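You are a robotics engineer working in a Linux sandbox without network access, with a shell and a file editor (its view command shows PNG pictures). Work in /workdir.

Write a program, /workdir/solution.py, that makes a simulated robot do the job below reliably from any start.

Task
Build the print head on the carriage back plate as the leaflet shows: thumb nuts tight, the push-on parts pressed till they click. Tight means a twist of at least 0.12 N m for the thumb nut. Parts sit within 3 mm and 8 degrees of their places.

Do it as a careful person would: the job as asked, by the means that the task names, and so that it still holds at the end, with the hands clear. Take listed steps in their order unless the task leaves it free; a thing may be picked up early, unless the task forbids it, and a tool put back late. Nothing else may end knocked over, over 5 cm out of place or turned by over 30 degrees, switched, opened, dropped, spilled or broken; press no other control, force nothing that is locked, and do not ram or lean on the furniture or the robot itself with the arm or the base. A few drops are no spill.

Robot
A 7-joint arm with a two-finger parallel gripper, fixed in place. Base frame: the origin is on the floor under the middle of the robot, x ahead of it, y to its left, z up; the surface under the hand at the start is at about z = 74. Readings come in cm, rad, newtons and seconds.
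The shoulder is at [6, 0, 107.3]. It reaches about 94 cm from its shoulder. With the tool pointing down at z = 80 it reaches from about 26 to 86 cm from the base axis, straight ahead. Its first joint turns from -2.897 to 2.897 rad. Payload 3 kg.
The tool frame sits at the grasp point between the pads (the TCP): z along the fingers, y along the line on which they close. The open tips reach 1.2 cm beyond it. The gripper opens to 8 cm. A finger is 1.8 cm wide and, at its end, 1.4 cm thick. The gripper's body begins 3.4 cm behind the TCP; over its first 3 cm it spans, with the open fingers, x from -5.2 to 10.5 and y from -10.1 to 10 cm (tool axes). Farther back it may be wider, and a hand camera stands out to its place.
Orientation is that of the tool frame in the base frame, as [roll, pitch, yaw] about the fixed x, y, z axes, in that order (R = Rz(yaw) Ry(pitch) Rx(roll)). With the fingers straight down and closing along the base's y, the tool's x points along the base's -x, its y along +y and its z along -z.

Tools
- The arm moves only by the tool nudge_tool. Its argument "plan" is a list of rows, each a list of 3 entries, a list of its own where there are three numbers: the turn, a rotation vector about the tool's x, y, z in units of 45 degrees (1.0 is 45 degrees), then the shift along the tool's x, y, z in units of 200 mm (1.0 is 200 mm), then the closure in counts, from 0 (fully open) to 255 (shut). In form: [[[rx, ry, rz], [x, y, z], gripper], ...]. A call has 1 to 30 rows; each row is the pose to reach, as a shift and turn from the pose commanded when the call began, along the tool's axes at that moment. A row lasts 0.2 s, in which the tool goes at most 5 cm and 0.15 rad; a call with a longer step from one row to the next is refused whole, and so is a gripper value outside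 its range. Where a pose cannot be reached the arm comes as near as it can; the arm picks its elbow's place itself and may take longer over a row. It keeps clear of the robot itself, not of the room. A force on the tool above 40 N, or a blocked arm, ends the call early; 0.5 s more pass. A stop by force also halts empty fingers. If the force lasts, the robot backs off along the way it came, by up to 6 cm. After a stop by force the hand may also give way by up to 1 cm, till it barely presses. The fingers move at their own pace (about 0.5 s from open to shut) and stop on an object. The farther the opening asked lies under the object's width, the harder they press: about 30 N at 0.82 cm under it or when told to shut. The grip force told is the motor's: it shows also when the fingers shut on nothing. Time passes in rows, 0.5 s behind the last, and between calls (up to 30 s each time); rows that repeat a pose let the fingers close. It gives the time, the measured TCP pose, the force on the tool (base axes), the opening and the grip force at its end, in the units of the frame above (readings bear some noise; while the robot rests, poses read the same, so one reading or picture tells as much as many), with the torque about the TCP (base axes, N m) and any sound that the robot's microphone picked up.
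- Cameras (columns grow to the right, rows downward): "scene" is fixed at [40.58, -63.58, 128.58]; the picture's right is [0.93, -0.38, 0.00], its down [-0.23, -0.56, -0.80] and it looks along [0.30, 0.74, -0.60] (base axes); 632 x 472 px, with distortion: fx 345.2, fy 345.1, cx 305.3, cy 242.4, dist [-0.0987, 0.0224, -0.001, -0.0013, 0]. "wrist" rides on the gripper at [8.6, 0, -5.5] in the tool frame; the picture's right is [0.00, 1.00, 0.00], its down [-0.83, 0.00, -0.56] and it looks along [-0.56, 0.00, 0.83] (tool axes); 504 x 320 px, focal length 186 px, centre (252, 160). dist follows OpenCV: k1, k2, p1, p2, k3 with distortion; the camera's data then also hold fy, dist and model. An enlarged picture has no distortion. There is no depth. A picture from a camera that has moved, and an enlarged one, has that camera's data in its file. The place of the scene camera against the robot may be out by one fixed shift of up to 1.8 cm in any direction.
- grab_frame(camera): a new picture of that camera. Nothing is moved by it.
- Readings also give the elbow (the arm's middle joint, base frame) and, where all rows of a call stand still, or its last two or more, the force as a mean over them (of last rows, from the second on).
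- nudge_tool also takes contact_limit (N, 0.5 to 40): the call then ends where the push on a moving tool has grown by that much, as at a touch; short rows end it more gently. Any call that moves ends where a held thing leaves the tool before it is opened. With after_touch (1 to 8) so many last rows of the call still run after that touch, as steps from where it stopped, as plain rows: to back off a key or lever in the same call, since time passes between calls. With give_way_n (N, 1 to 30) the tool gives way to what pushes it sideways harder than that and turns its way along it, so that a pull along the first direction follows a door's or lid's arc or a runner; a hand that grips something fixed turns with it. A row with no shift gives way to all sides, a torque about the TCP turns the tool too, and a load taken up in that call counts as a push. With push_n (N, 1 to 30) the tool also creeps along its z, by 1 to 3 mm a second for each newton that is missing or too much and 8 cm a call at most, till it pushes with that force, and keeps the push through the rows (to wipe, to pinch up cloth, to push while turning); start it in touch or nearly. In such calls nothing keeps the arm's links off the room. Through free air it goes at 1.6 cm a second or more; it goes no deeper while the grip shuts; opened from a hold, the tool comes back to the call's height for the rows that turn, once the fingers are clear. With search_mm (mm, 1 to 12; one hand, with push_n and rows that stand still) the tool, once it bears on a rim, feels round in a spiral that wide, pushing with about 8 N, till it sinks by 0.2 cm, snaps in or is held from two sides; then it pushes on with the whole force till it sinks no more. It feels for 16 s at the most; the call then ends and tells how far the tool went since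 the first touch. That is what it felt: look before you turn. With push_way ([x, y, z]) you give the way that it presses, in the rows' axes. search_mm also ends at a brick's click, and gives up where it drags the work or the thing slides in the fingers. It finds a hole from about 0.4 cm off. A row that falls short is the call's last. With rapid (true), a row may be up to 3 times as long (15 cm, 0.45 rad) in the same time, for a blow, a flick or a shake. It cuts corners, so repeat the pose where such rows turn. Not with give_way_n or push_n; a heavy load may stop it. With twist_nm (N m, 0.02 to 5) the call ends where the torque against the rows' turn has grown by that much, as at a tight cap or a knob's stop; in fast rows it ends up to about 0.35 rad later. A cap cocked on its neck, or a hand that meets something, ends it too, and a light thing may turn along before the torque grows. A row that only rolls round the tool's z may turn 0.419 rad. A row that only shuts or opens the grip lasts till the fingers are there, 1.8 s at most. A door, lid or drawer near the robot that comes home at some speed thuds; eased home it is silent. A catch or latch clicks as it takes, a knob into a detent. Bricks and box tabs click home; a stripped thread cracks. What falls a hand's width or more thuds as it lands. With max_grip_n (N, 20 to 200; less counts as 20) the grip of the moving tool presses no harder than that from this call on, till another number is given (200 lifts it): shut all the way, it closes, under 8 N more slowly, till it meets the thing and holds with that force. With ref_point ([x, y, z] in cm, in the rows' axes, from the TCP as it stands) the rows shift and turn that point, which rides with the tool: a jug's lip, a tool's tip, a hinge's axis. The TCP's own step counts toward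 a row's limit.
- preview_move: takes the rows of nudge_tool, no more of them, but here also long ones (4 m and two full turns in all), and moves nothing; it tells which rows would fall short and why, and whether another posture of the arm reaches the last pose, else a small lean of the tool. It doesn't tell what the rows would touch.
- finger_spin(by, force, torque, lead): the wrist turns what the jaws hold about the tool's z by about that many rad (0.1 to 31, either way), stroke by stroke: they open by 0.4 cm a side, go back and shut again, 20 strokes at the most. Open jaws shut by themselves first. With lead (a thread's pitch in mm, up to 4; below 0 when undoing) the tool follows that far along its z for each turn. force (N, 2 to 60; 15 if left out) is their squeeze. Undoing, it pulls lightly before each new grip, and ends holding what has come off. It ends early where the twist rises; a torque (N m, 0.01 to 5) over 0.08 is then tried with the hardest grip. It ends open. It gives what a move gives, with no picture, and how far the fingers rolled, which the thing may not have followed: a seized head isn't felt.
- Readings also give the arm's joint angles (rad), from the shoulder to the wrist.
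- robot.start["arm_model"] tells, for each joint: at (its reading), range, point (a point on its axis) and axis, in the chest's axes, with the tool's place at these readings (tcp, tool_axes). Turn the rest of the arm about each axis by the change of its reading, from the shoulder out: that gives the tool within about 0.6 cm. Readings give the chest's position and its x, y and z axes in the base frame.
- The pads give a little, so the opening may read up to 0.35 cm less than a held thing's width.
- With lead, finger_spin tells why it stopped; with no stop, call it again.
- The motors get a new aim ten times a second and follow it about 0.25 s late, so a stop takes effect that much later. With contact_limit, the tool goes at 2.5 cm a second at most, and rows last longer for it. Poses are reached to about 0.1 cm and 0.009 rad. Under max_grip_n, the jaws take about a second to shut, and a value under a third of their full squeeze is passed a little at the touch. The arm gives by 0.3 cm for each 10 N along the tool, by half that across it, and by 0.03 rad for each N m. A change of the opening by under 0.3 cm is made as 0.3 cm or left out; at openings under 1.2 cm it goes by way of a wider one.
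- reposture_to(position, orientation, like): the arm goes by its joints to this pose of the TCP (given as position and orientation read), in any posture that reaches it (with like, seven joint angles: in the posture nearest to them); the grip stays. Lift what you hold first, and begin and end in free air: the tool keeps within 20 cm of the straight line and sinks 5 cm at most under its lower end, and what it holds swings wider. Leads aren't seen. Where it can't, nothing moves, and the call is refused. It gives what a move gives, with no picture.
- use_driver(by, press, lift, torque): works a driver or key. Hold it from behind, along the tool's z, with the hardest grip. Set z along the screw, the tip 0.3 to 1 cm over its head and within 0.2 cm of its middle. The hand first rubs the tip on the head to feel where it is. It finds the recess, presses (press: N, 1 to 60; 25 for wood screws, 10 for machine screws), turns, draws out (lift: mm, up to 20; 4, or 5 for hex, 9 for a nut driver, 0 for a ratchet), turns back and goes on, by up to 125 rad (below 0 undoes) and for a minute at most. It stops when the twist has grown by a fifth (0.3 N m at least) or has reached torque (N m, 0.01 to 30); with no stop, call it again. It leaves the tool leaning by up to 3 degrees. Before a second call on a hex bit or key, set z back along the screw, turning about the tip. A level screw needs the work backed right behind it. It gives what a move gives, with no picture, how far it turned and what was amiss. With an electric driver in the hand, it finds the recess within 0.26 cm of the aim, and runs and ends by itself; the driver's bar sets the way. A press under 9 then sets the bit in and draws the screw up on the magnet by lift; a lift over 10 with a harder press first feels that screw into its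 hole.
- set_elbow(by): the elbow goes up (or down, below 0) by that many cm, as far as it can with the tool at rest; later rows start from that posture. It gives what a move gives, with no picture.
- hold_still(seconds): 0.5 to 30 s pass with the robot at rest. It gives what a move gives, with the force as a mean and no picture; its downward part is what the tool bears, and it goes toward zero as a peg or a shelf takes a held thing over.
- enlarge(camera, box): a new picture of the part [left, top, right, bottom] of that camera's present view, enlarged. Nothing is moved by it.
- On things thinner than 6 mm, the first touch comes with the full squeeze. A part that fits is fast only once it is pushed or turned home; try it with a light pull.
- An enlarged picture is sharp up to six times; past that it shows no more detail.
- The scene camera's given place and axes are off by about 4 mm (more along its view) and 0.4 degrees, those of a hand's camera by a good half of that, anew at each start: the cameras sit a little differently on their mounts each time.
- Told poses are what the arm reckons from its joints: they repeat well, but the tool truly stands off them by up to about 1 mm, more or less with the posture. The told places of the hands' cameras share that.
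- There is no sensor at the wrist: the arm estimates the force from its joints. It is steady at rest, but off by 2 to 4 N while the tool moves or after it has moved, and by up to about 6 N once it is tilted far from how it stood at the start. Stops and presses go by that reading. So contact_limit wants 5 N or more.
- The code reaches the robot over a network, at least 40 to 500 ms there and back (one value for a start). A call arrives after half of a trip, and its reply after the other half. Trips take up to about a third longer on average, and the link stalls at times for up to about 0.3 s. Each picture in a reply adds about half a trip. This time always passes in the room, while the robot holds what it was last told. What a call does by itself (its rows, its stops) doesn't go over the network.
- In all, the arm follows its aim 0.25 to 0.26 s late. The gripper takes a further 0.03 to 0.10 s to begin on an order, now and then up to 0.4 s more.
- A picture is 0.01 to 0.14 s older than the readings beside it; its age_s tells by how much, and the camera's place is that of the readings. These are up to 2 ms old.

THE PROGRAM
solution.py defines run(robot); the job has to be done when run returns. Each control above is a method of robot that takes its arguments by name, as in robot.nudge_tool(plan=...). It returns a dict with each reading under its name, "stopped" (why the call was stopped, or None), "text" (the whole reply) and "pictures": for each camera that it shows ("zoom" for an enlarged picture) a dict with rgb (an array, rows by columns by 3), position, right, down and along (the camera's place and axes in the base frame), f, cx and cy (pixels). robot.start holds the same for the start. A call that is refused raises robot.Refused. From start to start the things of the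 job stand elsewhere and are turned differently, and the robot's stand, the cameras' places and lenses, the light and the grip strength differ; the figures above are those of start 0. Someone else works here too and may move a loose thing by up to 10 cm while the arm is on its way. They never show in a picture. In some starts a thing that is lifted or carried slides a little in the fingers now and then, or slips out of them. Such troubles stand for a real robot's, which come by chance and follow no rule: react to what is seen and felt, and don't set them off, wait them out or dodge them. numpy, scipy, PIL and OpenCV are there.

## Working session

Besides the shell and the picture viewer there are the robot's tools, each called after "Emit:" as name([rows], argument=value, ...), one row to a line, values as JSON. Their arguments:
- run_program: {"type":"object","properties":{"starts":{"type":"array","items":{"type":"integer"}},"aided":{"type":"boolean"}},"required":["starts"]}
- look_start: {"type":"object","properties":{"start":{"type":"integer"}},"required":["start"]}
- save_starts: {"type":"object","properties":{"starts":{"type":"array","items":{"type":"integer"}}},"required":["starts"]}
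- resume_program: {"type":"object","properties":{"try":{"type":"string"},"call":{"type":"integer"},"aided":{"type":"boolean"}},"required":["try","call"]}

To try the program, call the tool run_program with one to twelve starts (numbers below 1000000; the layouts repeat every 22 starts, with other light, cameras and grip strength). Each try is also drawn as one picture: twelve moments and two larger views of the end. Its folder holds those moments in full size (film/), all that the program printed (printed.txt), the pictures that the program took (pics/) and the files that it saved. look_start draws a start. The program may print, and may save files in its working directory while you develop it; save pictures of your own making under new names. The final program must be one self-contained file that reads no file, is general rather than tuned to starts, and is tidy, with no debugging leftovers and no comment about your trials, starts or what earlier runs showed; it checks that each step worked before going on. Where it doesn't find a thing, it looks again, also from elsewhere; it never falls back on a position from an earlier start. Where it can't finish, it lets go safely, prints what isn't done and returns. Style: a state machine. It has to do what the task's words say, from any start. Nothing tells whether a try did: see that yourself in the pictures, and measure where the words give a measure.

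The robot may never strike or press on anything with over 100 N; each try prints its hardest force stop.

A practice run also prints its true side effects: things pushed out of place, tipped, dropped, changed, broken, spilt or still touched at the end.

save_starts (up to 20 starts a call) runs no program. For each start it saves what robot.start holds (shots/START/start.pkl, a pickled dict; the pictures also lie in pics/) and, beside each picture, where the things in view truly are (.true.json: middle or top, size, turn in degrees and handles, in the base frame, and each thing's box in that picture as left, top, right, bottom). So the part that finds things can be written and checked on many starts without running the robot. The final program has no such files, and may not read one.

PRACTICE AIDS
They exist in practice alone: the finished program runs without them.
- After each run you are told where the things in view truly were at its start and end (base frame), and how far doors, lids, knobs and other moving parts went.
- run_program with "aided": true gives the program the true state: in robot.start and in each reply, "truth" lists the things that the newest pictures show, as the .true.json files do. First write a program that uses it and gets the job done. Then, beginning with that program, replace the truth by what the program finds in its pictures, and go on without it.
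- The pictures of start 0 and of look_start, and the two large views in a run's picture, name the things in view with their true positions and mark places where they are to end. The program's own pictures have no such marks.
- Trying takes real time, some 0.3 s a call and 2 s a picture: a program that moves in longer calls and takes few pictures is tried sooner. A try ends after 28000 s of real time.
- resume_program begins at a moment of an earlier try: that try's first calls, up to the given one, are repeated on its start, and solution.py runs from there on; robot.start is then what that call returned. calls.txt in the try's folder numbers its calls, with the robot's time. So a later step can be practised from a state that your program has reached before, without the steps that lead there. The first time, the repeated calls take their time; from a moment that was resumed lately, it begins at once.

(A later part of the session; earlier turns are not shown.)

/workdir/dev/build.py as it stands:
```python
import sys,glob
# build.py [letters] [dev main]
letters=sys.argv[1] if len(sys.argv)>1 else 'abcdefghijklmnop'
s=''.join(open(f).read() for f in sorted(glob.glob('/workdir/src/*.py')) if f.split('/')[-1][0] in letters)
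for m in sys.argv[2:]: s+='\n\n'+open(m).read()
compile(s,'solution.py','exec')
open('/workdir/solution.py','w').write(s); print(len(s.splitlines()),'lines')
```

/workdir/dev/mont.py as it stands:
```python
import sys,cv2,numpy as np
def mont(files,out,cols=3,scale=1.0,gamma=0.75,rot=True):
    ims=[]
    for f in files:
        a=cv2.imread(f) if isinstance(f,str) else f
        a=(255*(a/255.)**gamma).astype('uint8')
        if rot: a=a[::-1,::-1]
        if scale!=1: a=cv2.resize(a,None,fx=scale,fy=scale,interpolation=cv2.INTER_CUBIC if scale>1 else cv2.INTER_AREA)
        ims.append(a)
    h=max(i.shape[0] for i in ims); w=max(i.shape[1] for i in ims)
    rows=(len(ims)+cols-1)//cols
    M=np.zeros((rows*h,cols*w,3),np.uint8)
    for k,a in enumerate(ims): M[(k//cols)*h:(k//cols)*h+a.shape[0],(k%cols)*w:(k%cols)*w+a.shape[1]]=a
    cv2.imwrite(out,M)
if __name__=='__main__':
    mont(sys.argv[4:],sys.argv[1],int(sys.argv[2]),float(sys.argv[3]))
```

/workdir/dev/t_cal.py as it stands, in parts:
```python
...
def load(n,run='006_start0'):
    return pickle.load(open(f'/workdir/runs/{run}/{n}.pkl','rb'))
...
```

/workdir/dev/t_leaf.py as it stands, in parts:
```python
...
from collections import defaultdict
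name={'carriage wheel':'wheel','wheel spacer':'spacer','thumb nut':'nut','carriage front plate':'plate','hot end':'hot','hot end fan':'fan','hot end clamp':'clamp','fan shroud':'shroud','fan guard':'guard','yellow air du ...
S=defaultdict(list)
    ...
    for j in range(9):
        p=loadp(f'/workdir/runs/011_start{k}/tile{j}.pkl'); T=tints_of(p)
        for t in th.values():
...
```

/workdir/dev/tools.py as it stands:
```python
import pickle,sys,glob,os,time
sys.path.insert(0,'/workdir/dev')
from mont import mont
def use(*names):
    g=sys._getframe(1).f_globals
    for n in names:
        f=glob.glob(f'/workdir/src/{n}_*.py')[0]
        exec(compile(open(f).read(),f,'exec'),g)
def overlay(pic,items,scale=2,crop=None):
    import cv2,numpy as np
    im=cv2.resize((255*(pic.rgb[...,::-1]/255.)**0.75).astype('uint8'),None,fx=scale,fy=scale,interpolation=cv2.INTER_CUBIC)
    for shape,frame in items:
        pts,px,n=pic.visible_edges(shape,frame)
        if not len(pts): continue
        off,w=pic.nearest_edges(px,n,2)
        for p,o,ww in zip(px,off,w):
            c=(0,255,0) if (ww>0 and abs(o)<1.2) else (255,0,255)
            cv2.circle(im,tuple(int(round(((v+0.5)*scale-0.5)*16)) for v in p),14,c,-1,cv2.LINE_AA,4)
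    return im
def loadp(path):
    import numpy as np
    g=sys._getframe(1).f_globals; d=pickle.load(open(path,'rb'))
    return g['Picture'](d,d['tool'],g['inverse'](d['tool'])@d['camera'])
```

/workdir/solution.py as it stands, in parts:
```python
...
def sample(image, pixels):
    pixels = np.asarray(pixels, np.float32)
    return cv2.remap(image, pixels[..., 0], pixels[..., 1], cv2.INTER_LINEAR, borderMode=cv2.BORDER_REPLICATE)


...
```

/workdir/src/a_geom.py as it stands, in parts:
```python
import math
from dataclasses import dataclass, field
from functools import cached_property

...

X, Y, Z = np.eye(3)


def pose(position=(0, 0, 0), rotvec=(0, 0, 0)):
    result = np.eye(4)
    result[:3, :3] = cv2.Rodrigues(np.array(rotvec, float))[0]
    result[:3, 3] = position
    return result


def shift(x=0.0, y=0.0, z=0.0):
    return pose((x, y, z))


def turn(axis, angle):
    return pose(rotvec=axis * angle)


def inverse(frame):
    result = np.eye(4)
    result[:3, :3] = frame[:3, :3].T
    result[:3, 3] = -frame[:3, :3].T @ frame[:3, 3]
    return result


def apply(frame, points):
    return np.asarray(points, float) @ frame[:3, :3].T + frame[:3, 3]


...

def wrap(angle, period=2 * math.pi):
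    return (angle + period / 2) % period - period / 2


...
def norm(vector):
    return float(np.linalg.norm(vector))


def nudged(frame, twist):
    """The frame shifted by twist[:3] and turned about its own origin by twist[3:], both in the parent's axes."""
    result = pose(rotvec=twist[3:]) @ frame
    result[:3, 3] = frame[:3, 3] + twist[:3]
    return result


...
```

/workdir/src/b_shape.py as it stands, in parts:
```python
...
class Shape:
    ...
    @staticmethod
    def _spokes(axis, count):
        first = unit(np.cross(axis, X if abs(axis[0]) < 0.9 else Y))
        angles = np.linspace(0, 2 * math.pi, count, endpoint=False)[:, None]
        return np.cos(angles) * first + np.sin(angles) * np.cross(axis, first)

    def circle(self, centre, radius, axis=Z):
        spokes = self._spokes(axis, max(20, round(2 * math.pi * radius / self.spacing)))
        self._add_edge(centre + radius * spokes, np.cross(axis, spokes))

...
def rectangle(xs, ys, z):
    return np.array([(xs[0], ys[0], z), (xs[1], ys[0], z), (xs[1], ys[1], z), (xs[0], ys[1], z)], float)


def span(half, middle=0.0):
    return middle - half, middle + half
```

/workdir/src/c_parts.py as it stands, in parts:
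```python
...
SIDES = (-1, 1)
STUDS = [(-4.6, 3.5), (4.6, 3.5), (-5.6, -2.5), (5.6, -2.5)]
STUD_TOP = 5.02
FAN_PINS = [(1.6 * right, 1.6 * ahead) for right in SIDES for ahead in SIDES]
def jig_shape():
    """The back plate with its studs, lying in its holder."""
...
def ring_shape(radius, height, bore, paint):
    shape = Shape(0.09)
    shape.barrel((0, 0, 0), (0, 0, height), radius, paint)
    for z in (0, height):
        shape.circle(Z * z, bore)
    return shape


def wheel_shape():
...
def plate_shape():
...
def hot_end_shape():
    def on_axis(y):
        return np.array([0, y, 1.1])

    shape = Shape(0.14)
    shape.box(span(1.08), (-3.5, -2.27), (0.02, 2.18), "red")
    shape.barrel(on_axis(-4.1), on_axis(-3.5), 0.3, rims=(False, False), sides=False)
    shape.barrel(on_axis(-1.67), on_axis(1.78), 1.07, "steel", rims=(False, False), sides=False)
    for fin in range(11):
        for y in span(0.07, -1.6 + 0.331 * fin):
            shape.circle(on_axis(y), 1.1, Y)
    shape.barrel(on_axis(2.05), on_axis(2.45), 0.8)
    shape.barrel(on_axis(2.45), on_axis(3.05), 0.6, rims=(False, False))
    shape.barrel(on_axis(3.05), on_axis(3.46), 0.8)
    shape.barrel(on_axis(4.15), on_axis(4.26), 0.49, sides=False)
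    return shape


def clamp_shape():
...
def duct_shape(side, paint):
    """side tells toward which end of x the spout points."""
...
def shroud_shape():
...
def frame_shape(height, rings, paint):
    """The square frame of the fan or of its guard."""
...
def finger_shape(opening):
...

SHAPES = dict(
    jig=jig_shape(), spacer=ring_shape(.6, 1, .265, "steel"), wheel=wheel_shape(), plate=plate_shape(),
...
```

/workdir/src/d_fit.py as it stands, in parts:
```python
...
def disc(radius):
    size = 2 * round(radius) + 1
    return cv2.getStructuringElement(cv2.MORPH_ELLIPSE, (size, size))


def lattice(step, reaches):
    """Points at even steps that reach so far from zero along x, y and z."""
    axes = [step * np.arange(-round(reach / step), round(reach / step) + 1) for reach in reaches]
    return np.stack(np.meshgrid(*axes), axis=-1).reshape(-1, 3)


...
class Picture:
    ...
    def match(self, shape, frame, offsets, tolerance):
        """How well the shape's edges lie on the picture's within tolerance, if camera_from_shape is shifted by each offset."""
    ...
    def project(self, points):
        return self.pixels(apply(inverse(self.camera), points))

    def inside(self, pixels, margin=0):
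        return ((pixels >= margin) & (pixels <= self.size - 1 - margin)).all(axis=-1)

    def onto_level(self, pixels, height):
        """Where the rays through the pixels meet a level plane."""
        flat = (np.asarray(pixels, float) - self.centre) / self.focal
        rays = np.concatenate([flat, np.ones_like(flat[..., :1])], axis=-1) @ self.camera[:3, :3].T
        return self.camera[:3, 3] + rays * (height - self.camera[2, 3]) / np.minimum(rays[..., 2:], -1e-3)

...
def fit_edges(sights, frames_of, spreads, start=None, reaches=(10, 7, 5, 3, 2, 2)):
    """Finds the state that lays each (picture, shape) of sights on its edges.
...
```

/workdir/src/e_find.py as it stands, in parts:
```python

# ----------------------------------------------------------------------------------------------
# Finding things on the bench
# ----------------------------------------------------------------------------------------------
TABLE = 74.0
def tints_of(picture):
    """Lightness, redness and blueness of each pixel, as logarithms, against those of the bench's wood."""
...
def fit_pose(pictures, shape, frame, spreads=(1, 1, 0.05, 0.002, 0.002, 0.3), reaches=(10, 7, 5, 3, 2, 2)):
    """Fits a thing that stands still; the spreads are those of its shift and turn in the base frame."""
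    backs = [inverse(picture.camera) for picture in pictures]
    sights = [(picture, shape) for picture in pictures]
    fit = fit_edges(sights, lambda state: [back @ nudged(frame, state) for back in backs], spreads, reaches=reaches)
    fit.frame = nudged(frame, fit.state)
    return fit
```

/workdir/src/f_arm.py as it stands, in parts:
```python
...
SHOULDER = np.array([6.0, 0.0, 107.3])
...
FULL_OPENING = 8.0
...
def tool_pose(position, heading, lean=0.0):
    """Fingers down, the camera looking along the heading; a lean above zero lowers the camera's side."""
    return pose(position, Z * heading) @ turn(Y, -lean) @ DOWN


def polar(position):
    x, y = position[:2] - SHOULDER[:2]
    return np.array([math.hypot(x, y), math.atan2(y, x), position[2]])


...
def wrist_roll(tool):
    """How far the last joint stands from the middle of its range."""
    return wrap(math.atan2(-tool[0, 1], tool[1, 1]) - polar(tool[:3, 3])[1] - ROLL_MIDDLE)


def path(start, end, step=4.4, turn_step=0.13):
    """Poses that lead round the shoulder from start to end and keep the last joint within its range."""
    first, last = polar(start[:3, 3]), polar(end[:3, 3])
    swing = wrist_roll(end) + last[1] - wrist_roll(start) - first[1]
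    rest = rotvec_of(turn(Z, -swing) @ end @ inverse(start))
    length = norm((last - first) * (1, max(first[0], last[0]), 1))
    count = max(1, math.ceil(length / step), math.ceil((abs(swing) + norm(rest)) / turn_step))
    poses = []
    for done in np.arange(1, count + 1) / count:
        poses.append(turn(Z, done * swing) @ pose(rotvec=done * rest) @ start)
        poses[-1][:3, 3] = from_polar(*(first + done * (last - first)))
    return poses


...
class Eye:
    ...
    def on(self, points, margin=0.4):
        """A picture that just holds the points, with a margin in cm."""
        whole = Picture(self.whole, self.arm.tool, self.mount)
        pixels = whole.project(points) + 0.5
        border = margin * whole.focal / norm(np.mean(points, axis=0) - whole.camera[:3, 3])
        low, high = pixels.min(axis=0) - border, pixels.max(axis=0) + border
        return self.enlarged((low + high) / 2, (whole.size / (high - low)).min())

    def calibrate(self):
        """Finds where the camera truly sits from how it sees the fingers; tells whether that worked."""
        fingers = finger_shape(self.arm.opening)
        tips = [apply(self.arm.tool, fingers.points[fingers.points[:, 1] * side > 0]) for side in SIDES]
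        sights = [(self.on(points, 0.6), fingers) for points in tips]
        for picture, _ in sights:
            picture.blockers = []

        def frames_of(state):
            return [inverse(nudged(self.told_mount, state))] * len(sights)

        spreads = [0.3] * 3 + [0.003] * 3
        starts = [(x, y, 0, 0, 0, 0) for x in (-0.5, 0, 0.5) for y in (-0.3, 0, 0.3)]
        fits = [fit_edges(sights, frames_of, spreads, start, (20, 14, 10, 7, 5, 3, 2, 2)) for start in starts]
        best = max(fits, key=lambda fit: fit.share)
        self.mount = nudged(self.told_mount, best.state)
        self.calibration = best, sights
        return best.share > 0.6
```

View /workdir/pics/a.png

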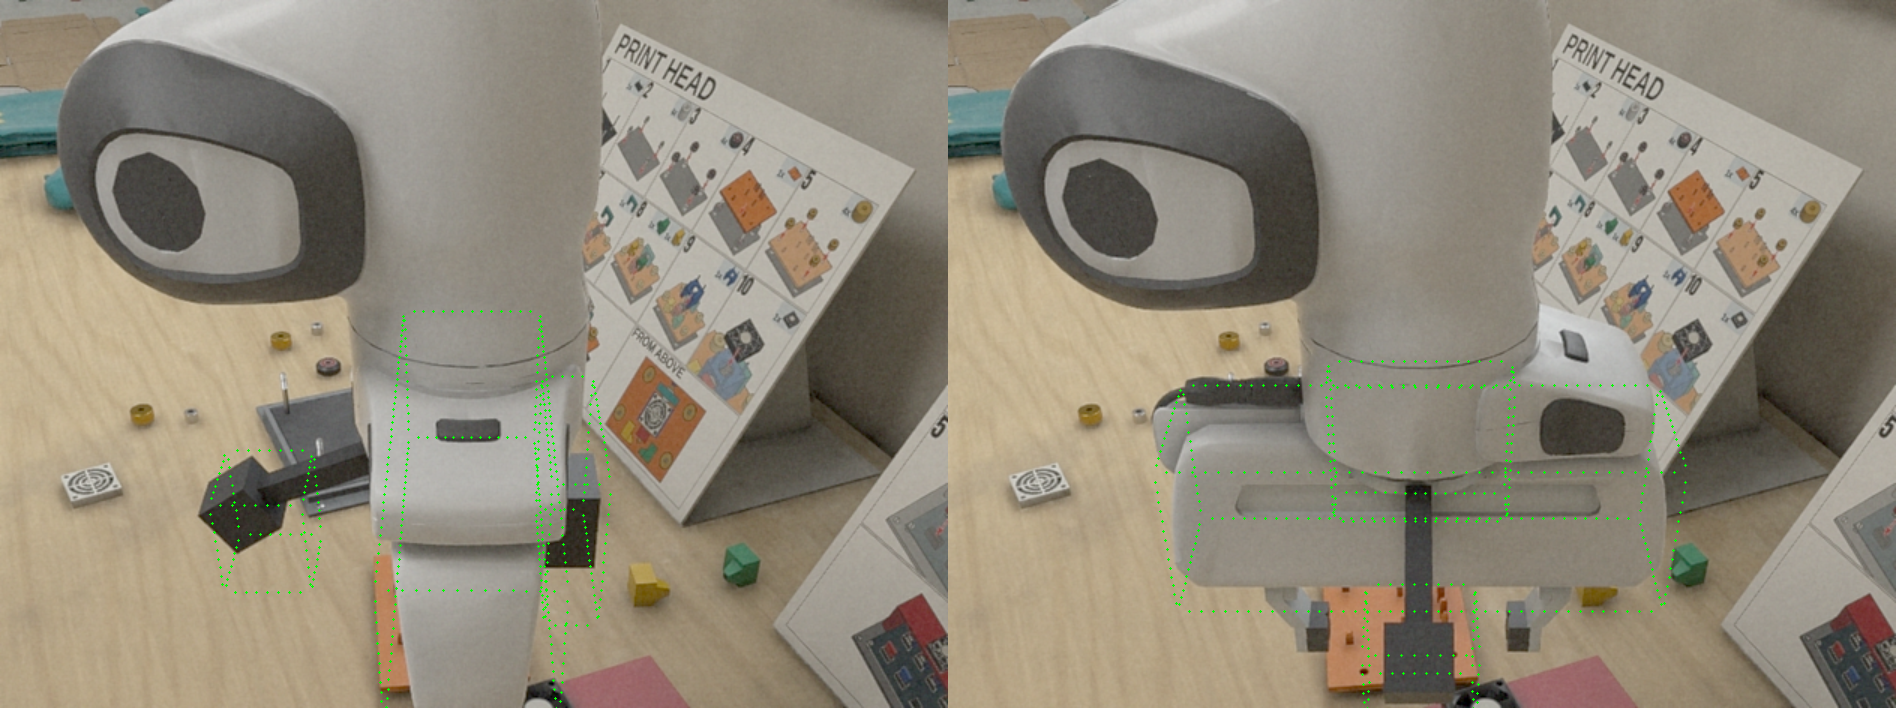

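```bash
cd /workdir; python3 - <<'EOF'
s=open('/workdir/src/c_parts.py').read()
i=s.index('SHAPES = dict(')
s=s[:i].rstrip()+'\n'
j=s.index('''# ----------------------------------------------------------------------------------------------
# The hand, in''')
kinds='''@dataclass(eq=False)
class Kind:
    name: str
    shape: Shape
    paint: str
    period: float  # the turn about z after which it is the same; 0 if it is round
    lies: tuple = ()  # the turns about x and y, in quarters, by which it may lie other than upright

    @cached_property
    def middle(self):
        corners = self.shape.corners
        return (corners.min(axis=0) + corners.max(axis=0)) / 2

    @cached_property
    def radius(self):
        return float(np.linalg.norm(self.shape.corners - self.middle, axis=1).max())

    @cached_property
    def painted(self):
        return np.vstack([corners for corners, _, paint in self.shape.solids if paint == self.paint])

    @cached_property
    def rests(self):
        """The ways to lie on the level of the origin, upright first."""
        turns = [pose(rotvec=np.array([*quarters, 0]) * math.pi / 2) for quarters in ((0, 0), *self.lies)]
        return [shift(z=-apply(one, self.shape.corners)[:, 2].min()) @ one for one in turns]


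@dataclass(eq=False)
class Thing:
    kind: Kind
    frame: np.ndarray
    share: float = 1.0

    @property
    def middle(self):
        return apply(self.frame, self.kind.middle)

    @property
    def corners(self):
        return apply(self.frame, self.kind.shape.corners)


ANY_SIDE = ((1, 0), (-1, 0), (0, 1), (0, -1), (2, 0))
JIG = Kind("back plate", jig_shape(), "grey", 2 * math.pi)
SPACER = Kind("spacer", ring_shape(0.6, 1.0, 0.265, "steel"), "steel", 0, ((1, 0),))
WHEEL = Kind("wheel", wheel_shape(), "black", 0, ((1, 0),))
PLATE = Kind("front plate", plate_shape(), "orange", 2 * math.pi)
NUT = Kind("thumb nut", ring_shape(0.98, 1.3, 0.275, "brass"), "brass", 0, ((1, 0),))
HOT_END = Kind("hot end", hot_end_shape(), "red", 2 * math.pi)
CLAMP = Kind("clamp", clamp_shape(), "teal", math.pi, ((1, 0), (0, 1), (2, 0)))
YELLOW_DUCT = Kind("yellow duct", duct_shape(1, "yellow"), "yellow", 2 * math.pi, ANY_SIDE)
GREEN_DUCT = Kind("green duct", duct_shape(-1, "green"), "green", 2 * math.pi, ANY_SIDE)
SHROUD = Kind("shroud", shroud_shape(), "blue", math.pi, ((1, 0), (0, 1), (2, 0)))
FAN = Kind("fan", frame_shape(1.0, (0.81, 1.85), "black"), "black", math.pi / 2, ((1, 0), (2, 0)))
GUARD = Kind("guard", frame_shape(0.8, (0.754, 0.94, 1.255, 1.437, 1.806), "steel"), "steel", math.pi / 2, ((1, 0), (2, 0)))
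KINDS = (PLATE, HOT_END, SHROUD, FAN, GUARD, CLAMP, YELLOW_DUCT, GREEN_DUCT, WHEEL, NUT, SPACER)


'''
s=s[:j]+kinds+s[j:]
s=s.replace('on_axis(1.78), 1.07, "steel", rims','on_axis(1.78), 1.07, rims')
open('/workdir/src/c_parts.py','w').write(s)
EOF
cat >> src/e_find.py <<'EOF'


# Least and most lightness, redness and blueness of each paint
PAINTS = {
    "orange": ((-1.4, 0.22, -1.3), (0.5, 0.8, -0.08)),
    "red": ((-2.2, 0.5, -0.08), (0.1, 2.0, 0.7)),
    "teal": ((-1.6, -2.0, 0.1), (0.6, -0.42, 0.56)),
    "green": ((-1.6, -2.0, -0.6), (0.6, -0.42, 0.14)),
    "blue": ((-2.0, -2.0, 0.5), (0.4, -0.28, 2.0)),
    "yellow": ((-1.4, -0.2, -4.0), (0.9, 0.3, -0.85)),
    "brass": ((-1.4, -0.2, -1.3), (1.2, 0.25, -0.2)),
    "black": ((-4.0, -0.36, -0.05), (-0.65, 0.25, 0.7)),
    "steel": ((-0.7, -0.32, 0.09), (1.2, 0.04, 0.5)),
}


def silhouette(picture, thing, paint=None):
    mask = np.zeros(picture.size[::-1], np.uint8)
    for corners, _, own in thing.kind.shape.solids:
        if paint in (None, own):
            pixels = np.clip(picture.project(apply(thing.frame, corners)), -9999, 9999)
            cv2.fillConvexPoly(mask, cv2.convexHull(pixels.round().astype(np.int32)), 1)
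    return mask > 0


def patches(picture, mask, kind, level):
    """Pixels at which the mask has a patch of about the size of the kind's painted body, the clearest first."""
    distance = norm(picture.onto_level(picture.size / 2, level) - picture.camera[:3, 3])
    radius = math.sqrt(np.ptp(kind.painted[:, :2], axis=0).prod() / math.pi) * picture.focal / distance
    shrink = min(1.0, 6 / radius)
    small = cv2.resize(mask.astype(np.float32), None, fx=shrink, fy=shrink, interpolation=cv2.INTER_AREA)
    core, around = (cv2.GaussianBlur(small, (0, 0), width * radius * shrink, borderType=cv2.BORDER_CONSTANT) for width in (0.6, 1.5))
    response = core - around
    rows, columns = np.nonzero((response > 0.16) & (response == cv2.dilate(response, disc(radius * shrink))))
    order = np.argsort(-response[rows, columns])
    return np.minimum((np.column_stack([columns, rows])[order] + 0.5) / shrink - 0.5, picture.size - 1)


def search(picture, shape, frames, reach, step, spreads):
    """The best fit of the shape within reach, sideways, of any of the frames."""
    back = inverse(picture.camera)
    offsets = lattice(step, (reach, reach, 0))
    scores = np.array([picture.match(shape, back @ frame, offsets @ back[:3, :3].T, 0.7 * step) for frame in frames])
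    best = np.argsort(-scores.max(axis=1))[:3]
    starts = [shift(*offsets[scores[index].argmax()]) @ frames[index] for index in best]
    pixels = max(3.0, 1.5 * step * picture.focal / norm((back @ frames[0])[:3, 3]))
    fits = [fit_pose([picture], shape, start, spreads, (*np.geomspace(pixels, 2, 4), 2)) for start in starts]
    return max(fits, key=lambda fit: fit.share)


LYING = (0.5, 0.5, 0.02, 0.002, 0.002, 0.2)


def identify(picture, kind, pixel, rests, level):
    """The kind's best fit to the patch at the pixel."""
    reach = 0.3 * kind.radius + 0.3
    step = max(0.1, reach / 6)
    anchor = (kind.painted.min(axis=0) + kind.painted.max(axis=0)) / 2
    fits = []
    for rest in rests:
        period = kind.period if abs(rest[2, 2]) > 0.9 else 2 * math.pi
        count = max(1, math.ceil(period * kind.radius / step / 2))
        spot = picture.onto_level(pixel, level + apply(rest, anchor)[2])
        turned = [turn(Z, period * index / count) @ rest for index in range(count)]
        frames = [shift(*(spot - apply(frame, anchor))) @ frame for frame in turned]
        fits.append(search(picture, kind.shape, frames, reach, step, LYING))
    best = max(fits, key=lambda fit: fit.share)
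    return Thing(kind, best.frame, best.share)


def detect(picture, known=(), kinds=KINDS, any_way=False, level=TABLE):
    """The parts in the picture besides the known ones, and the (kind, place) of patches that stay unexplained."""
    tints = tints_of(picture)
    taken = np.zeros(picture.size[::-1], bool)
    for thing in known:
        taken |= ndimage.binary_dilation(silhouette(picture, thing), iterations=3)
    found, hints = [], []
    for kind in kinds:
        low, high = PAINTS[kind.paint]
        mask = ndimage.binary_fill_holes(((tints > low) & (tints < high)).all(axis=2) & ~taken) & ~taken
        for pixel in patches(picture, mask, kind, level):
            if taken[round(pixel[1]), round(pixel[0])]:
                continue
            thing = identify(picture, kind, pixel, kind.rests if any_way else kind.rests[: 1 + (kind is CLAMP)], level)
            body = silhouette(picture, thing, kind.paint)
            seen = picture.inside(picture.project(thing.corners), 2).mean()
            thing.info = (thing.share, seen, mask[body].mean())
            if thing.share > 0.5 and seen > 0.7 and mask[body].mean() > 0.3:
                found.append(thing)
                taken |= ndimage.binary_dilation(silhouette(picture, thing), iterations=3)
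            else:
                hints.append((kind, picture.onto_level(pixel, level + 1), thing))
    return found, hints
EOF
cd dev; cat > t_det.py <<'EOF'
from tools import *
use('a','b','c','d','e','f')
import json
name={'carriage wheel':WHEEL,'wheel spacer':SPACER,'thumb nut':NUT,'carriage front plate':PLATE,'hot end':HOT_END,'hot end fan':FAN,'hot end clamp':CLAMP,'fan shroud':SHROUD,'fan guard':GUARD,'yellow air duct':YELLOW_DUCT,'green air duct':GREEN_DUCT}
from collections import defaultdict
S=defaultdict(list); H=defaultdict(list)
for k in map(int,sys.argv[1:]):
    run=f'/workdir/runs/011_start{k}'; J=pickle.load(open(run+'/jig.pkl','rb'))
    P=[loadp(f'{run}/cal{j}.pkl') for j in(0,1)]; told=inverse(P[0].tool)@P[0].camera
    F=finger_shape(8.0); fr=lambda s:[inverse(nudged(told,s))]*2
    off=lattice(.08,(.8,.8,.8)); sc=sum(p.match(F,inverse(told),-off@told[:3,:3],.05) for p in P)
    M=nudged(told,fit_edges([(p,F) for p in P],fr,[.3]*3+[.003]*3,(*off[sc.argmax()],0,0,0),(7,5,3,2,2)).state)
    tiles=[loadp(f'{run}/tile{j}.pkl') for j in range(9)]
    for p in tiles: p.camera=p.tool@M
    f=fit_pose([tiles[4],tiles[7]],JIG.shape,J['jig']@shift(z=74-J['jig'][2,3]),(1,1,.5,.002,.002,.1)); jig=Thing(JIG,f.frame); print('== start',k,'jig',f.frame[:3,3].round(2),round(f.share,2))
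    ims=[]; t=time.time()
    for p in tiles:
        found,hints=detect(p,[jig])
        for th in found: S[th.kind.name].append(th.info)
        for kd,pl,th in hints:
            if th.info[1]>.7: H[kd.name].append(th.info)
        im=overlay(p,[(th.kind.shape,inverse(p.camera)@th.frame) for th in found],1)[::-1,::-1].copy()
        for th in found: cv2.putText(im,f'{th.kind.name} {th.share:.2f}',tuple((p.size-p.project(th.middle)+(8,-8)).astype(int)),0,.45,(255,255,255))
        for kd,pl,th in hints: cv2.putText(im,f'?{kd.name[:3]}{th.share:.2f}',tuple((p.size-p.project(pl)).astype(int)),0,.4,(0,0,255))
        ims.append(im)
    print('time',round(time.time()-t,1))
    mont([ims[j] for j in (6,7,8,5,4,3,0,1,2)],f'/workdir/pics/d{k}.png',3,gamma=1,rot=False)
for n,v in S.items(): print(n,len(v),'share',np.percentile(np.array(v)[:,0],[0,10,50,100]).round(2),'paint',np.percentile(np.array(v)[:,2],[0,10,50]).round(2),'| rejected',sorted([(round(a,2),round(float(c),2)) for a,b,c in H[n]])[::-1][:4])
EOF
python3 t_det.py 6 4 9 14
```

```text
== start 6 jig [41.63 58.53 73.42] 0.54
time 8.5
== start 4 jig [60.96 11.37 73.4 ] 0.54
time 7.5
== start 9 jig [27.55 64.93 74.05] 0.9
time 8.4
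== start 14 jig [60.5  21.54 74.04] 0.85
time 7.8
guard 7 share [0.89 0.89 0.91 0.99] paint [0.9  0.9  0.95] | rejected [(0.48, 0.35), (0.43, 0.48), (0.37, 0.15), (0.36, 0.18)]
wheel 30 share [0.62 0.67 0.77 0.85] paint [0.32 0.34 0.92] | rejected [(0.58, 0.28), (0.49, 0.35), (0.45, 0.83), (0.45, 0.38)]
fan 7 share [0.74 0.77 0.84 0.9 ] paint [0.88 0.9  0.91] | rejected [(0.73, 0.25), (0.35, 0.26), (0.33, 0.21), (0.32, 0.19)]
thumb nut 36 share [0.5  0.72 0.8  0.95] paint [0.5  0.86 0.9 ] | rejected [(0.43, 0.09), (0.4, 0.3), (0.35, 0.79), (0.34, 0.47)]
spacer 52 share [0.51 0.58 0.78 0.94] paint [0.46 0.54 0.7 ] | rejected [(0.5, 0.99), (0.5, 0.97), (0.5, 0.82), (0.49, 0.11)]
front plate 5 share [0.76 0.76 0.79 0.8 ] paint [0.98 0.98 0.99] | rejected [(0.23, 0.51)]
clamp 12 share [0.51 0.55 0.86 0.99] paint [0.4  0.64 0.78] | rejected [(0.48, 0.6)]
yellow duct 4 share [0.73 0.78 0.9  0.94] paint [0.47 0.5  0.59] | rejected []
shroud 5 share [0.8  0.81 0.82 0.88] paint [0.79 0.82 0.88] | rejected []
green duct 6 share [0.8  0.84 0.91 0.98] paint [0.74 0.78 0.82] | rejected []
hot end 5 share [0.65 0.66 0.77 0.87] paint [0.53 0.58 0.7 ] | rejected [(0.5, 0.67), (0.35, 0.21), (0.3, 0.99), (0.28, 0.05)]
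```

View /workdir/pics/d4.png

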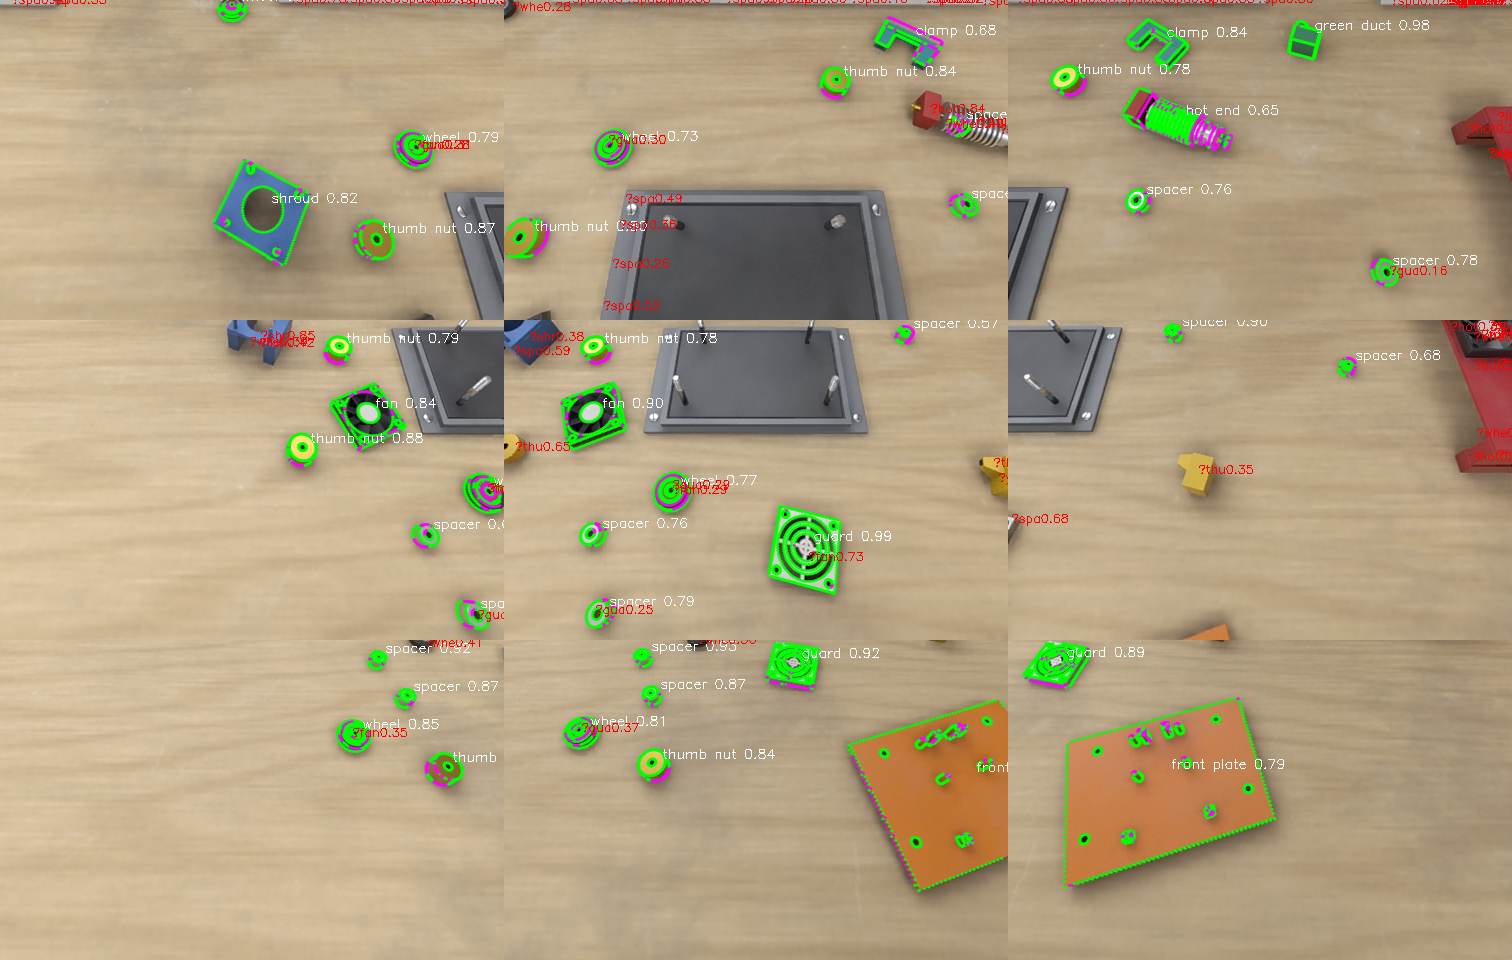

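```bash
cd /workdir
python3 - <<'EOF'
s=open('/workdir/src/c_parts.py').read()
s=s.replace('''@dataclass(eq=False)
class Kind:
    name: str
    shape: Shape
    paint: str
    period: float  # the turn about z after which it is the same; 0 if it is round
''','''@dataclass
class Grip:
    axis: np.ndarray  # the fingers close along it
    width: float
    point: tuple  # where the fingertips are on the upright part
    mounts: bool = True  # whether the fingers have room on the print head with it


@dataclass(eq=False)
class Kind:
    name: str
    shape: Shape
    paint: str
    period: float  # the turn about z after which it is the same; 0 if it is round
    grips: tuple = ()
''')
i=s.index('ANY_SIDE = '); j=s.index('KINDS = (')
s=s[:i]+'''ON_RIM = ((1, 0),)
ON_SIDE = ((1, 0), (0, 1), (2, 0))
ON_ANY_SIDE = (*ON_SIDE, (-1, 0), (0, -1))
DUCT_GRIPS = (Grip(Y, 2.2, (0, 0, 0.8)), Grip(X, 1.5, (0, 1.15, 0.6), mounts=False))
SHROUD_GRIPS = (Grip(X, 4.5, (0, 0, 1.4)), Grip(Y, 4.0, (0, 0, 1.8), mounts=False))
FRAME_GRIPS = (Grip(X, 4.0, (0, 0, 0.15)), Grip(Y, 4.0, (0, 0, 0.15)))
GUARD_RINGS = (0.754, 0.94, 1.255, 1.437, 1.806)

JIG = Kind("back plate", jig_shape(), "grey", FULL_TURN)
SPACER = Kind("spacer", ring_shape(0.6, 1.0, 0.265, "steel"), "steel", 0, (Grip(X, 1.2, (0, 0, 0.22)),), ON_RIM)
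WHEEL = Kind("wheel", wheel_shape(), "black", 0, (Grip(X, 2.4, (0, 0, 0.15)),), ON_RIM)
PLATE = Kind("front plate", plate_shape(), "orange", FULL_TURN, (Grip(X, 3.97, (0, 0.5, 1.18)),))
NUT = Kind("thumb nut", ring_shape(0.98, 1.3, 0.275, "brass"), "brass", 0, (Grip(X, 2.0, (0, 0, 0.35)),), ON_RIM)
HOT_END = Kind("hot end", hot_end_shape(), "red", FULL_TURN, (Grip(X, 2.2, (0, 1.3, 0.4)),))
CLAMP = Kind("clamp", clamp_shape(), "teal", math.pi, (Grip(X, 4.48, (0, 0, 1.5)), Grip(Y, 0.94, (0, 0, 1.5), False)), ON_SIDE)
YELLOW_DUCT = Kind("yellow duct", duct_shape(1, "yellow"), "yellow", FULL_TURN, DUCT_GRIPS, ON_ANY_SIDE)
GREEN_DUCT = Kind("green duct", duct_shape(-1, "green"), "green", FULL_TURN, DUCT_GRIPS, ON_ANY_SIDE)
SHROUD = Kind("shroud", shroud_shape(), "blue", math.pi, SHROUD_GRIPS, ON_SIDE)
FAN = Kind("fan", frame_shape(1.0, (0.81, 1.85), "black"), "black", math.pi / 2, FRAME_GRIPS, ON_SIDE[::2])
GUARD = Kind("guard", frame_shape(0.8, GUARD_RINGS, "steel"), "steel", math.pi / 2, FRAME_GRIPS, ON_SIDE[::2])
'''+s[j:]
s=s.replace('KINDS = (PLATE, HOT_END, SHROUD, FAN, GUARD, CLAMP, YELLOW_DUCT, GREEN_DUCT, WHEEL, NUT, SPACER)','''KINDS = (PLATE, HOT_END, SHROUD, GUARD, FAN, CLAMP, GREEN_DUCT, WHEEL, NUT, YELLOW_DUCT, SPACER)


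@dataclass(eq=False)
class Step:
    """One part of the leaflet: it is lowered onto pins of its base."""

    kind: Kind
    base: Kind
    seat: tuple  # its place in the frame of the base
    pins: list  # where the tips of the pins are, seen from above in the frame of the base
    entry: float  # how far above its seat it meets them
    clicks: bool = False
    thing: Thing = None  # the part, once it is there


def leaflet():
    steps = []
    for kind, z in ((SPACER, 0.95), (WHEEL, 1.95)):
        steps += [Step(kind, JIG, (*stud, z), [stud], STUD_TOP - z) for stud in STUDS]
    steps.append(Step(PLATE, JIG, (0, 0, 2.95), STUDS, STUD_TOP - 2.95))
    steps += [Step(NUT, JIG, (*stud, 3.98), [stud], STUD_TOP - 3.98) for stud in STUDS]
    return steps + [
        Step(HOT_END, PLATE, (0, 0.55, 1.03), [(-1.7, 3.3), (1.7, 3.3)], 1.5),
        Step(CLAMP, PLATE, (0, 3.3, 1.03), [(-1.7, 3.3), (1.7, 3.3)], 1.2, clicks=True),
        Step(YELLOW_DUCT, PLATE, (-2.7, -3.3, 1.03), [(-2.7, -3.3)], 0.97, clicks=True),
        Step(GREEN_DUCT, PLATE, (2.7, -3.3, 1.03), [(2.7, -3.3)], 0.97, clicks=True),
        Step(SHROUD, PLATE, (0, 0.5, 1.03), [(-1.75, 0.5), (1.75, 0.5)], 1.2, clicks=True),
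        Step(FAN, SHROUD, (0, 0, 2.9), FAN_PINS, 1.66, clicks=True),
        Step(GUARD, SHROUD, (0, 0, 3.9), FAN_PINS, 0.66, clicks=True),
    ]''')
s=s.replace('''    @property
    def corners(self):
        return apply(self.frame, self.kind.shape.corners)
''','''    @property
    def corners(self):
        return apply(self.frame, self.kind.shape.corners)

    @property
    def upright(self):
        return self.frame[2, 2] > 0.94
''')
s+='''

def surface(lower, upper, step):
    """Points on the faces of a solid that lies between two rectangles."""
    counts = [max(2, math.ceil(norm(edge) / step) + 1) for edge in (lower[1] - lower[0], lower[3] - lower[0], upper[0] - lower[0])]
    weights = np.stack(np.meshgrid(*(np.linspace(0, 1, count) for count in counts)), axis=-1).reshape(-1, 3)
    first, second, up = weights[((weights == 0) | (weights == 1)).any(axis=1)].T[..., None]
    low, high = (end[0] + first * (end[1] - end[0]) + second * (end[3] - end[0]) for end in (lower, upper))
    return low + up * (high - low)


@cache
def hand_points(opening):
    """Points on the hand, and the room that each is to keep below it."""
    pieces = [
        (rectangle(span(2.6), span(10.1), -3.4), rectangle(span(3.2), span(10.1), -6), 0.6, 0.4),
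        (rectangle((-5.2, -3), span(3.5), -4.5), rectangle((-5.2, -3), span(3.5), -6), 0.8, 0.4),
        (rectangle((6.8, 9.6), span(1.6), -3.4), rectangle((6.8, 10.6), span(1.6), -5), 0.6, 0.3),
        (rectangle((3, 7), span(0.6), -5.5), rectangle((3, 7), span(0.6), -6), 0.8, 0.4),
        (rectangle(span(5.2), span(10.1), -10), rectangle(span(5.2), span(5.2), -25), 2.5, 1.0),
    ]
    for side in SIDES:
        tip, knee, root = (side * (opening / 2 + np.array(ends)) for ends in ((0, 1.43), (0.8, 1.6), (1.8, 2.8)))
        pieces.append((rectangle(span(0.9), tip, 1.2), rectangle(span(0.9), tip, -0.55), 0.35, 0))
        pieces.append((rectangle(span(0.9), knee, -0.55), rectangle(span(1.1), root, -2.3), 0.45, 0.2))
    clouds = [surface(lower, upper, step) for lower, upper, step, _ in pieces]
    return np.vstack(clouds), np.concatenate([np.full(len(cloud), piece[3]) for cloud, piece in zip(clouds, pieces)])
'''
open('/workdir/src/c_parts.py','w').write(s)
s=open('/workdir/src/a_geom.py').read()
s=s.replace('from functools import cached_property','from functools import cache, cached_property').replace('X, Y, Z = np.eye(3)\n','X, Y, Z = np.eye(3)\nFULL_TURN = 2 * math.pi\n').replace('period=2 * math.pi','period=FULL_TURN').replace('from dataclasses import dataclass, field','from dataclasses import dataclass')
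open('/workdir/src/a_geom.py','w').write(s)
s=open('/workdir/src/e_find.py').read()
s=s.replace('"yellow": ((-1.4, -0.2, -4.0), (0.9, 0.3, -0.85))','"yellow": ((-1.4, -0.2, -4.0), (0.9, 0.3, -0.4))')
i=s.index('def detect(')
s=s[:i]+'''def bare_wood(tints):
    return (np.hypot(tints[..., 1], tints[..., 2]) < 0.11 + 0.08 * np.abs(tints[..., 0])) & (tints[..., 0] > -1.2)


def detect(picture, known=(), kinds=KINDS, any_way=False, level=TABLE):
    """The parts in the picture besides the known ones, and the (kind, place) of patches that stay unexplained."""
    tints = tints_of(picture)
    wood = bare_wood(tints)
    taken = np.zeros(picture.size[::-1], bool)
    for thing in known:
        taken |= grown(silhouette(picture, thing), 3)
    found, hints = [], []
    for kind in kinds:
        low, high = PAINTS[kind.paint]
        mask = ndimage.binary_fill_holes(((tints > low) & (tints < high)).all(axis=2) & ~taken) & ~taken
        for pixel in patches(picture, mask, kind, level):
            place = picture.onto_level(pixel, level + 1)
            around = picture.project(place + (kind.radius + 0.6) * Shape.spokes(Z, 24))
            if taken[round(pixel[1]), round(pixel[0])] or sample((wood | taken).astype(np.float32), around[None]).mean() < 0.4:
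                continue
            thing = identify(picture, kind, pixel, kind.rests if any_way else kind.rests[: 1 + (kind is CLAMP)], level)
            body = silhouette(picture, thing, kind.paint)
            seen = picture.inside(picture.project(thing.corners), 2).mean()
            if thing.share > 0.56 and seen > 0.7 and mask[body].mean() > 0.25:
                found.append(thing)
                taken |= grown(silhouette(picture, thing), 3)
            else:
                hints.append((kind, place))
    return found, hints
'''
s=s.replace('''def silhouette(''','''def grown(mask, radius):
    return cv2.dilate(mask.astype(np.uint8), disc(radius)) > 0


def silhouette(''').replace('else 2 * math.pi','else FULL_TURN')
open('/workdir/src/e_find.py','w').write(s)
s=open('/workdir/src/b_shape.py').read()
s=s.replace('self._spokes(','self.spokes(').replace('def _spokes(','def spokes(').replace('2 * math.pi','FULL_TURN')
open('/workdir/src/b_shape.py','w').write(s)
s=open('/workdir/src/f_arm.py').read()
i=s.index('        spreads = [0.3] * 3')
s=s[:i]+'''        offsets = lattice(0.08, (0.96, 0.96, 0.96))
        turned = -offsets @ self.told_mount[:3, :3]
        scores = sum(picture.match(fingers, inverse(self.told_mount), turned, 0.05) for picture, _ in sights)
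        fit = fit_edges(sights, frames_of, [0.3] * 3 + [0.003] * 3, (*offsets[scores.argmax()], 0, 0, 0), (7, 5, 3, 2, 2))
        self.mount = nudged(self.told_mount, fit.state)
        return fit.share > 0.68
'''
s=s.replace('self.on(points, 0.6)','self.on(points, 0.8)').replace('fingers = finger_shape(self.arm.opening)\n        tips','fingers = finger_shape(FULL_OPENING)\n        tips')
s=s.replace('''def path(start''','''def in_reach(tool):
    """Whether the arm gets there with some travel left in its joints."""
    radius, azimuth, _ = polar(tool[:3, 3])
    wrist = tool[:3, 3] - 20.7 * tool[:3, 2] - SHOULDER
    along = wrist @ tool[:3, 2]
    stretch = math.hypot(along, norm(wrist - along * tool[:3, 2]) - 8.8)
    outward = math.atan2(tool[:2, 2] @ (math.cos(azimuth), math.sin(azimuth)), -tool[2, 2])
    return 22 < stretch < 70.3 and abs(wrist_roll(tool)) < 2.55 and outward < max(0.05, 0.0127 * radius - 0.36)


def path(start''')
open('/workdir/src/f_arm.py','w').write(s)
EOF
cat > src/g_plan.py <<'EOF'


# ----------------------------------------------------------------------------------------------
# What stands on the bench, and where the hand has room
# ----------------------------------------------------------------------------------------------

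CELL = 0.2
CELLS = 640
MARGINS = (0.0, 0.2, 0.4, 0.6, 1.0, 1.4)


class Bench:
    """The things on the bench, and a map of heights in which all that is neither wood nor a part is furniture."""

    def __init__(self, jig):
        self.jig = jig
        self.mounted = [jig]
        self.loose = []
        self.corner = jig.frame[:2, 3] - CELL * CELLS / 2
        self.grid = np.dstack([self.corner + CELL * np.dstack(np.mgrid[:CELLS, :CELLS][::-1]), np.full((CELLS, CELLS), TABLE)])
        self.seen = np.zeros((CELLS, CELLS), bool)
        self.free = np.zeros((CELLS, CELLS), bool)
        self.furniture = np.zeros((CELLS, CELLS), np.float32)

    @property
    def things(self):
        return self.mounted + self.loose

    def cells(self, points):
        columns, rows = np.moveaxis(np.clip((points[..., :2] - self.corner) / CELL + 0.5, 0, CELLS - 1).astype(int), -1, 0)
        return rows, columns

    def record(self, picture):
        """Takes note of where the picture shows the bench to be free."""
        explained = bare_wood(tints_of(picture))
        for thing in self.things:
            explained |= grown(silhouette(picture, thing), 8)
        pixels = picture.project(self.grid)
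        inside = picture.inside(pixels)
        self.seen |= inside
        self.free |= inside & (sample(explained.astype(np.float32), pixels) > 0.9)

    def raise_furniture(self):
        """Furniture is taken to rise from its foot as steeply as a leaning leaflet, and large pieces to start with a wall."""
        labels, _ = ndimage.label(ndimage.binary_opening(self.free, disc(2)))
        floor = labels == 1 + np.bincount(labels.ravel(), minlength=2)[1:].argmax()
        nearest_seen = ndimage.distance_transform_edt(~self.seen, return_distances=False, return_indices=True)
        blocked = ndimage.binary_opening(~floor & self.seen, disc(1))
        labels, _ = ndimage.label(blocked)
        large = blocked & (np.bincount(labels.ravel())[labels] * CELL**2 > 30)
        large = large[tuple(nearest_seen)]
        depth = ndimage.distance_transform_edt(blocked | large) * CELL
        self.furniture = np.maximum((depth > 0) * (1.2 + 1.7 * depth), large * 4.4).clip(max=30).astype(np.float32)

    def heights(self, without=None):
        heights = self.furniture.copy()
        for thing in self.things:
            for corners, _, _ in () if thing is without else thing.kind.shape.solids:
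                corners = apply(thing.frame, corners)
                hull = cv2.convexHull(np.round((corners[:, :2] - self.corner) / CELL * 16).astype(np.int32))
                left, top, width, height = cv2.boundingRect(hull // 16)
                window = heights[max(top, 0) : top + height + 1, max(left, 0) : left + width + 1]
                solid = np.zeros(window.shape, np.uint8)
                cv2.fillConvexPoly(solid, hull - 16 * np.maximum((left, top), 0), 1, shift=4)
                np.maximum(window, solid * (corners[:, 2].max() - TABLE), out=window, casting="unsafe")
        return heights


class Room:
    """The room that the bench leaves, if one thing is taken away."""

    def __init__(self, bench, without=None):
        self.bench = bench
        heights = bench.heights(without)
        self.layers = [TABLE + cv2.dilate(heights, disc(margin / CELL)) for margin in MARGINS]

    def around(self, points, below=0.0):
        """The widest margin that the points keep sideways; below zero, how deep they would strike something."""
        cells = self.bench.cells(points)
        depths = [(layer[cells] + below - points[:, 2]).max() for layer in self.layers]
        return max((margin for margin, depth in zip(MARGINS, depths) if depth <= 0), default=-depths[0])

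    def for_hand(self, tool, opening):
        points, below = hand_points(round(opening, 1))
        return self.around(apply(tool, points), below)

    def sight(self, tool, point):
        """Whether the camera has a free view of the point."""
        return self.around(np.linspace(point, apply(tool, (8.6, 0, -5.5)), 30)[3:]) >= 0.2

    def travel_height(self, start, end, opening, load=None):
        """The height of the tool at which it and the points that it carries pass over everything on the way."""
        points, below = hand_points(round(opening, 1))
        if load is not None:
            points, below = np.vstack([points, load]), np.concatenate([below, np.zeros(len(load))])
        needs = []
        for tool in [start, *path(start, end, 1.2, 0.1)]:
            placed = apply(tool, points)
            needs.append(tool[2, 3] + (self.layers[4][self.bench.cells(placed)] + below - placed[:, 2]).max())
        return max(needs) + 0.8


# ----------------------------------------------------------------------------------------------
# Choosing how to take a part and where to bring it
# ----------------------------------------------------------------------------------------------

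SPARE_OPENING = 0.9
LEANS = np.radians((0, 8, -8, 16, -16, 22, -22, 28, -28, -36))
HEADINGS = np.arange(24) * FULL_TURN / 24


@dataclass
class Grasp:
    grip: Grip
    heading: float
    lean: float
    tool: np.ndarray
    room: float = 0.0
    merit: float = 0.0

    @property
    def opening(self):
        return self.grip.width + SPARE_OPENING


def grasp_of(thing, grip, heading, lean):
    if thing.upright:
        tips = apply(thing.frame, grip.point)
    else:
        low, high = thing.corners[:, 2].min(), thing.corners[:, 2].max()
        tips = np.append(thing.middle[:2], max(low + 0.15, high - 1.7))
    rise = 1.2 * math.cos(lean) + 0.9 * abs(math.sin(lean))
    return Grasp(grip, heading, lean, tool_pose(tips + Z * rise, heading, lean))


def grasps(thing, room, leans):
    """All ways within reach to take the thing, the best first."""
    found = []
    for grip in thing.kind.grips:
        axis = thing.frame[:3, :3] @ grip.axis if thing.kind.period else np.cross(thing.frame[:3, 2], Z)
        if thing.upright and not thing.kind.period:
            headings = HEADINGS
        else:
            headings = [math.atan2(axis[1], axis[0]) + side * math.pi / 2 for side in SIDES] if abs(axis[2]) < 0.3 else []
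        for grasp in (grasp_of(thing, grip, heading, lean) for heading in headings for lean in leans):
            if in_reach(grasp.tool) and in_reach(shift(z=HOVER) @ grasp.tool):
                grasp.room = room.for_hand(grasp.tool, grasp.opening)
                ease = 0.3 * room.sight(grasp.tool, thing.middle) - 0.6 * abs(grasp.lean) - 0.06 * abs(wrist_roll(grasp.tool))
                grasp.merit = min(grasp.room, 1.0) + ease
                found.append(grasp)
    return sorted(found, key=lambda grasp: -grasp.merit)


HOVER = 4.0


def best_seating(kind, seat, hold, width, room):
    """(merit, turn of the part on its seat) for a part that has the pose hold in the tool's frame."""
    options = []
    for angle in np.arange(0, FULL_TURN - 0.01, kind.period or FULL_TURN / 24):
        tool = seat @ turn(Z, angle) @ inverse(hold)
        if in_reach(tool):
            margin = room.for_hand(tool, width + 0.5)
            view = room.sight(tool, seat[:3, 3] + Z)
            options.append((min(margin, 0.6) + 0.3 * view - 0.1 * abs(wrist_roll(tool)), angle))
    return max(options, default=None)
EOF
sed -i 's/^HOVER = 4.0$//; s/^SPARE_OPENING = 0.9$/SPARE_OPENING = 0.9\nHOVER = 4.0/' src/g_plan.py
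cd dev; cat > t_map.py <<'EOF'
from tools import *
use('a','b','c','d','e','f','g')
ims=[]
for k in map(int,sys.argv[1:]):
    run=f'/workdir/runs/011_start{k}'; J=pickle.load(open(run+'/jig.pkl','rb'))
    tiles=[loadp(f'{run}/tile{j}.pkl') for j in range(9)]
    jig=Thing(JIG,J['jig']); B=Bench(jig); t=time.time()
    for p in tiles:
        found,hints=detect(p,B.things); B.loose+=found; B.record(p)
    t1=time.time(); B.raise_furniture(); H=B.heights(); t2=time.time()
    print(k,sorted(t.kind.name[:3] for t in B.loose),round(t1-t,1),round(t2-t1,2))
    im=cv2.applyColorMap((np.sqrt(H/30)*255).astype('u1'),cv2.COLORMAP_TURBO); im[~B.seen]//=2; ims.append(im[::-1])
    t=time.time(); R=Room(B,B.loose[0]); g=grasps(B.loose[0],R,LEANS); print(len(g),round(time.time()-t,2),len(hand_points(2.0)[0]))
mont(ims,'/workdir/pics/a.png',3,gamma=1,rot=False)
EOF
python3 t_map.py 1 14 9
```

```text
1 ['cla', 'fan', 'fro', 'gre', 'gua', 'hot', 'shr', 'spa', 'spa', 'spa', 'spa', 'thu', 'thu', 'thu', 'thu', 'whe', 'whe', 'whe', 'whe', 'yel'] 5.7 0.04
20 0.02 2100
14 ['cla', 'fan', 'fro', 'gre', 'gua', 'hot', 'shr', 'spa', 'spa', 'spa', 'spa', 'thu', 'thu', 'thu', 'thu', 'whe', 'whe', 'whe', 'whe', 'yel'] 6.3 0.05
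156 0.06 2100
9 ['cla', 'fan', 'fro', 'gre', 'gua', 'hot', 'shr', 'spa', 'spa', 'spa', 'spa', 'thu', 'thu', 'thu', 'thu', 'whe', 'whe', 'whe', 'whe', 'yel'] 5.4 0.05
9 0.01 2100
```

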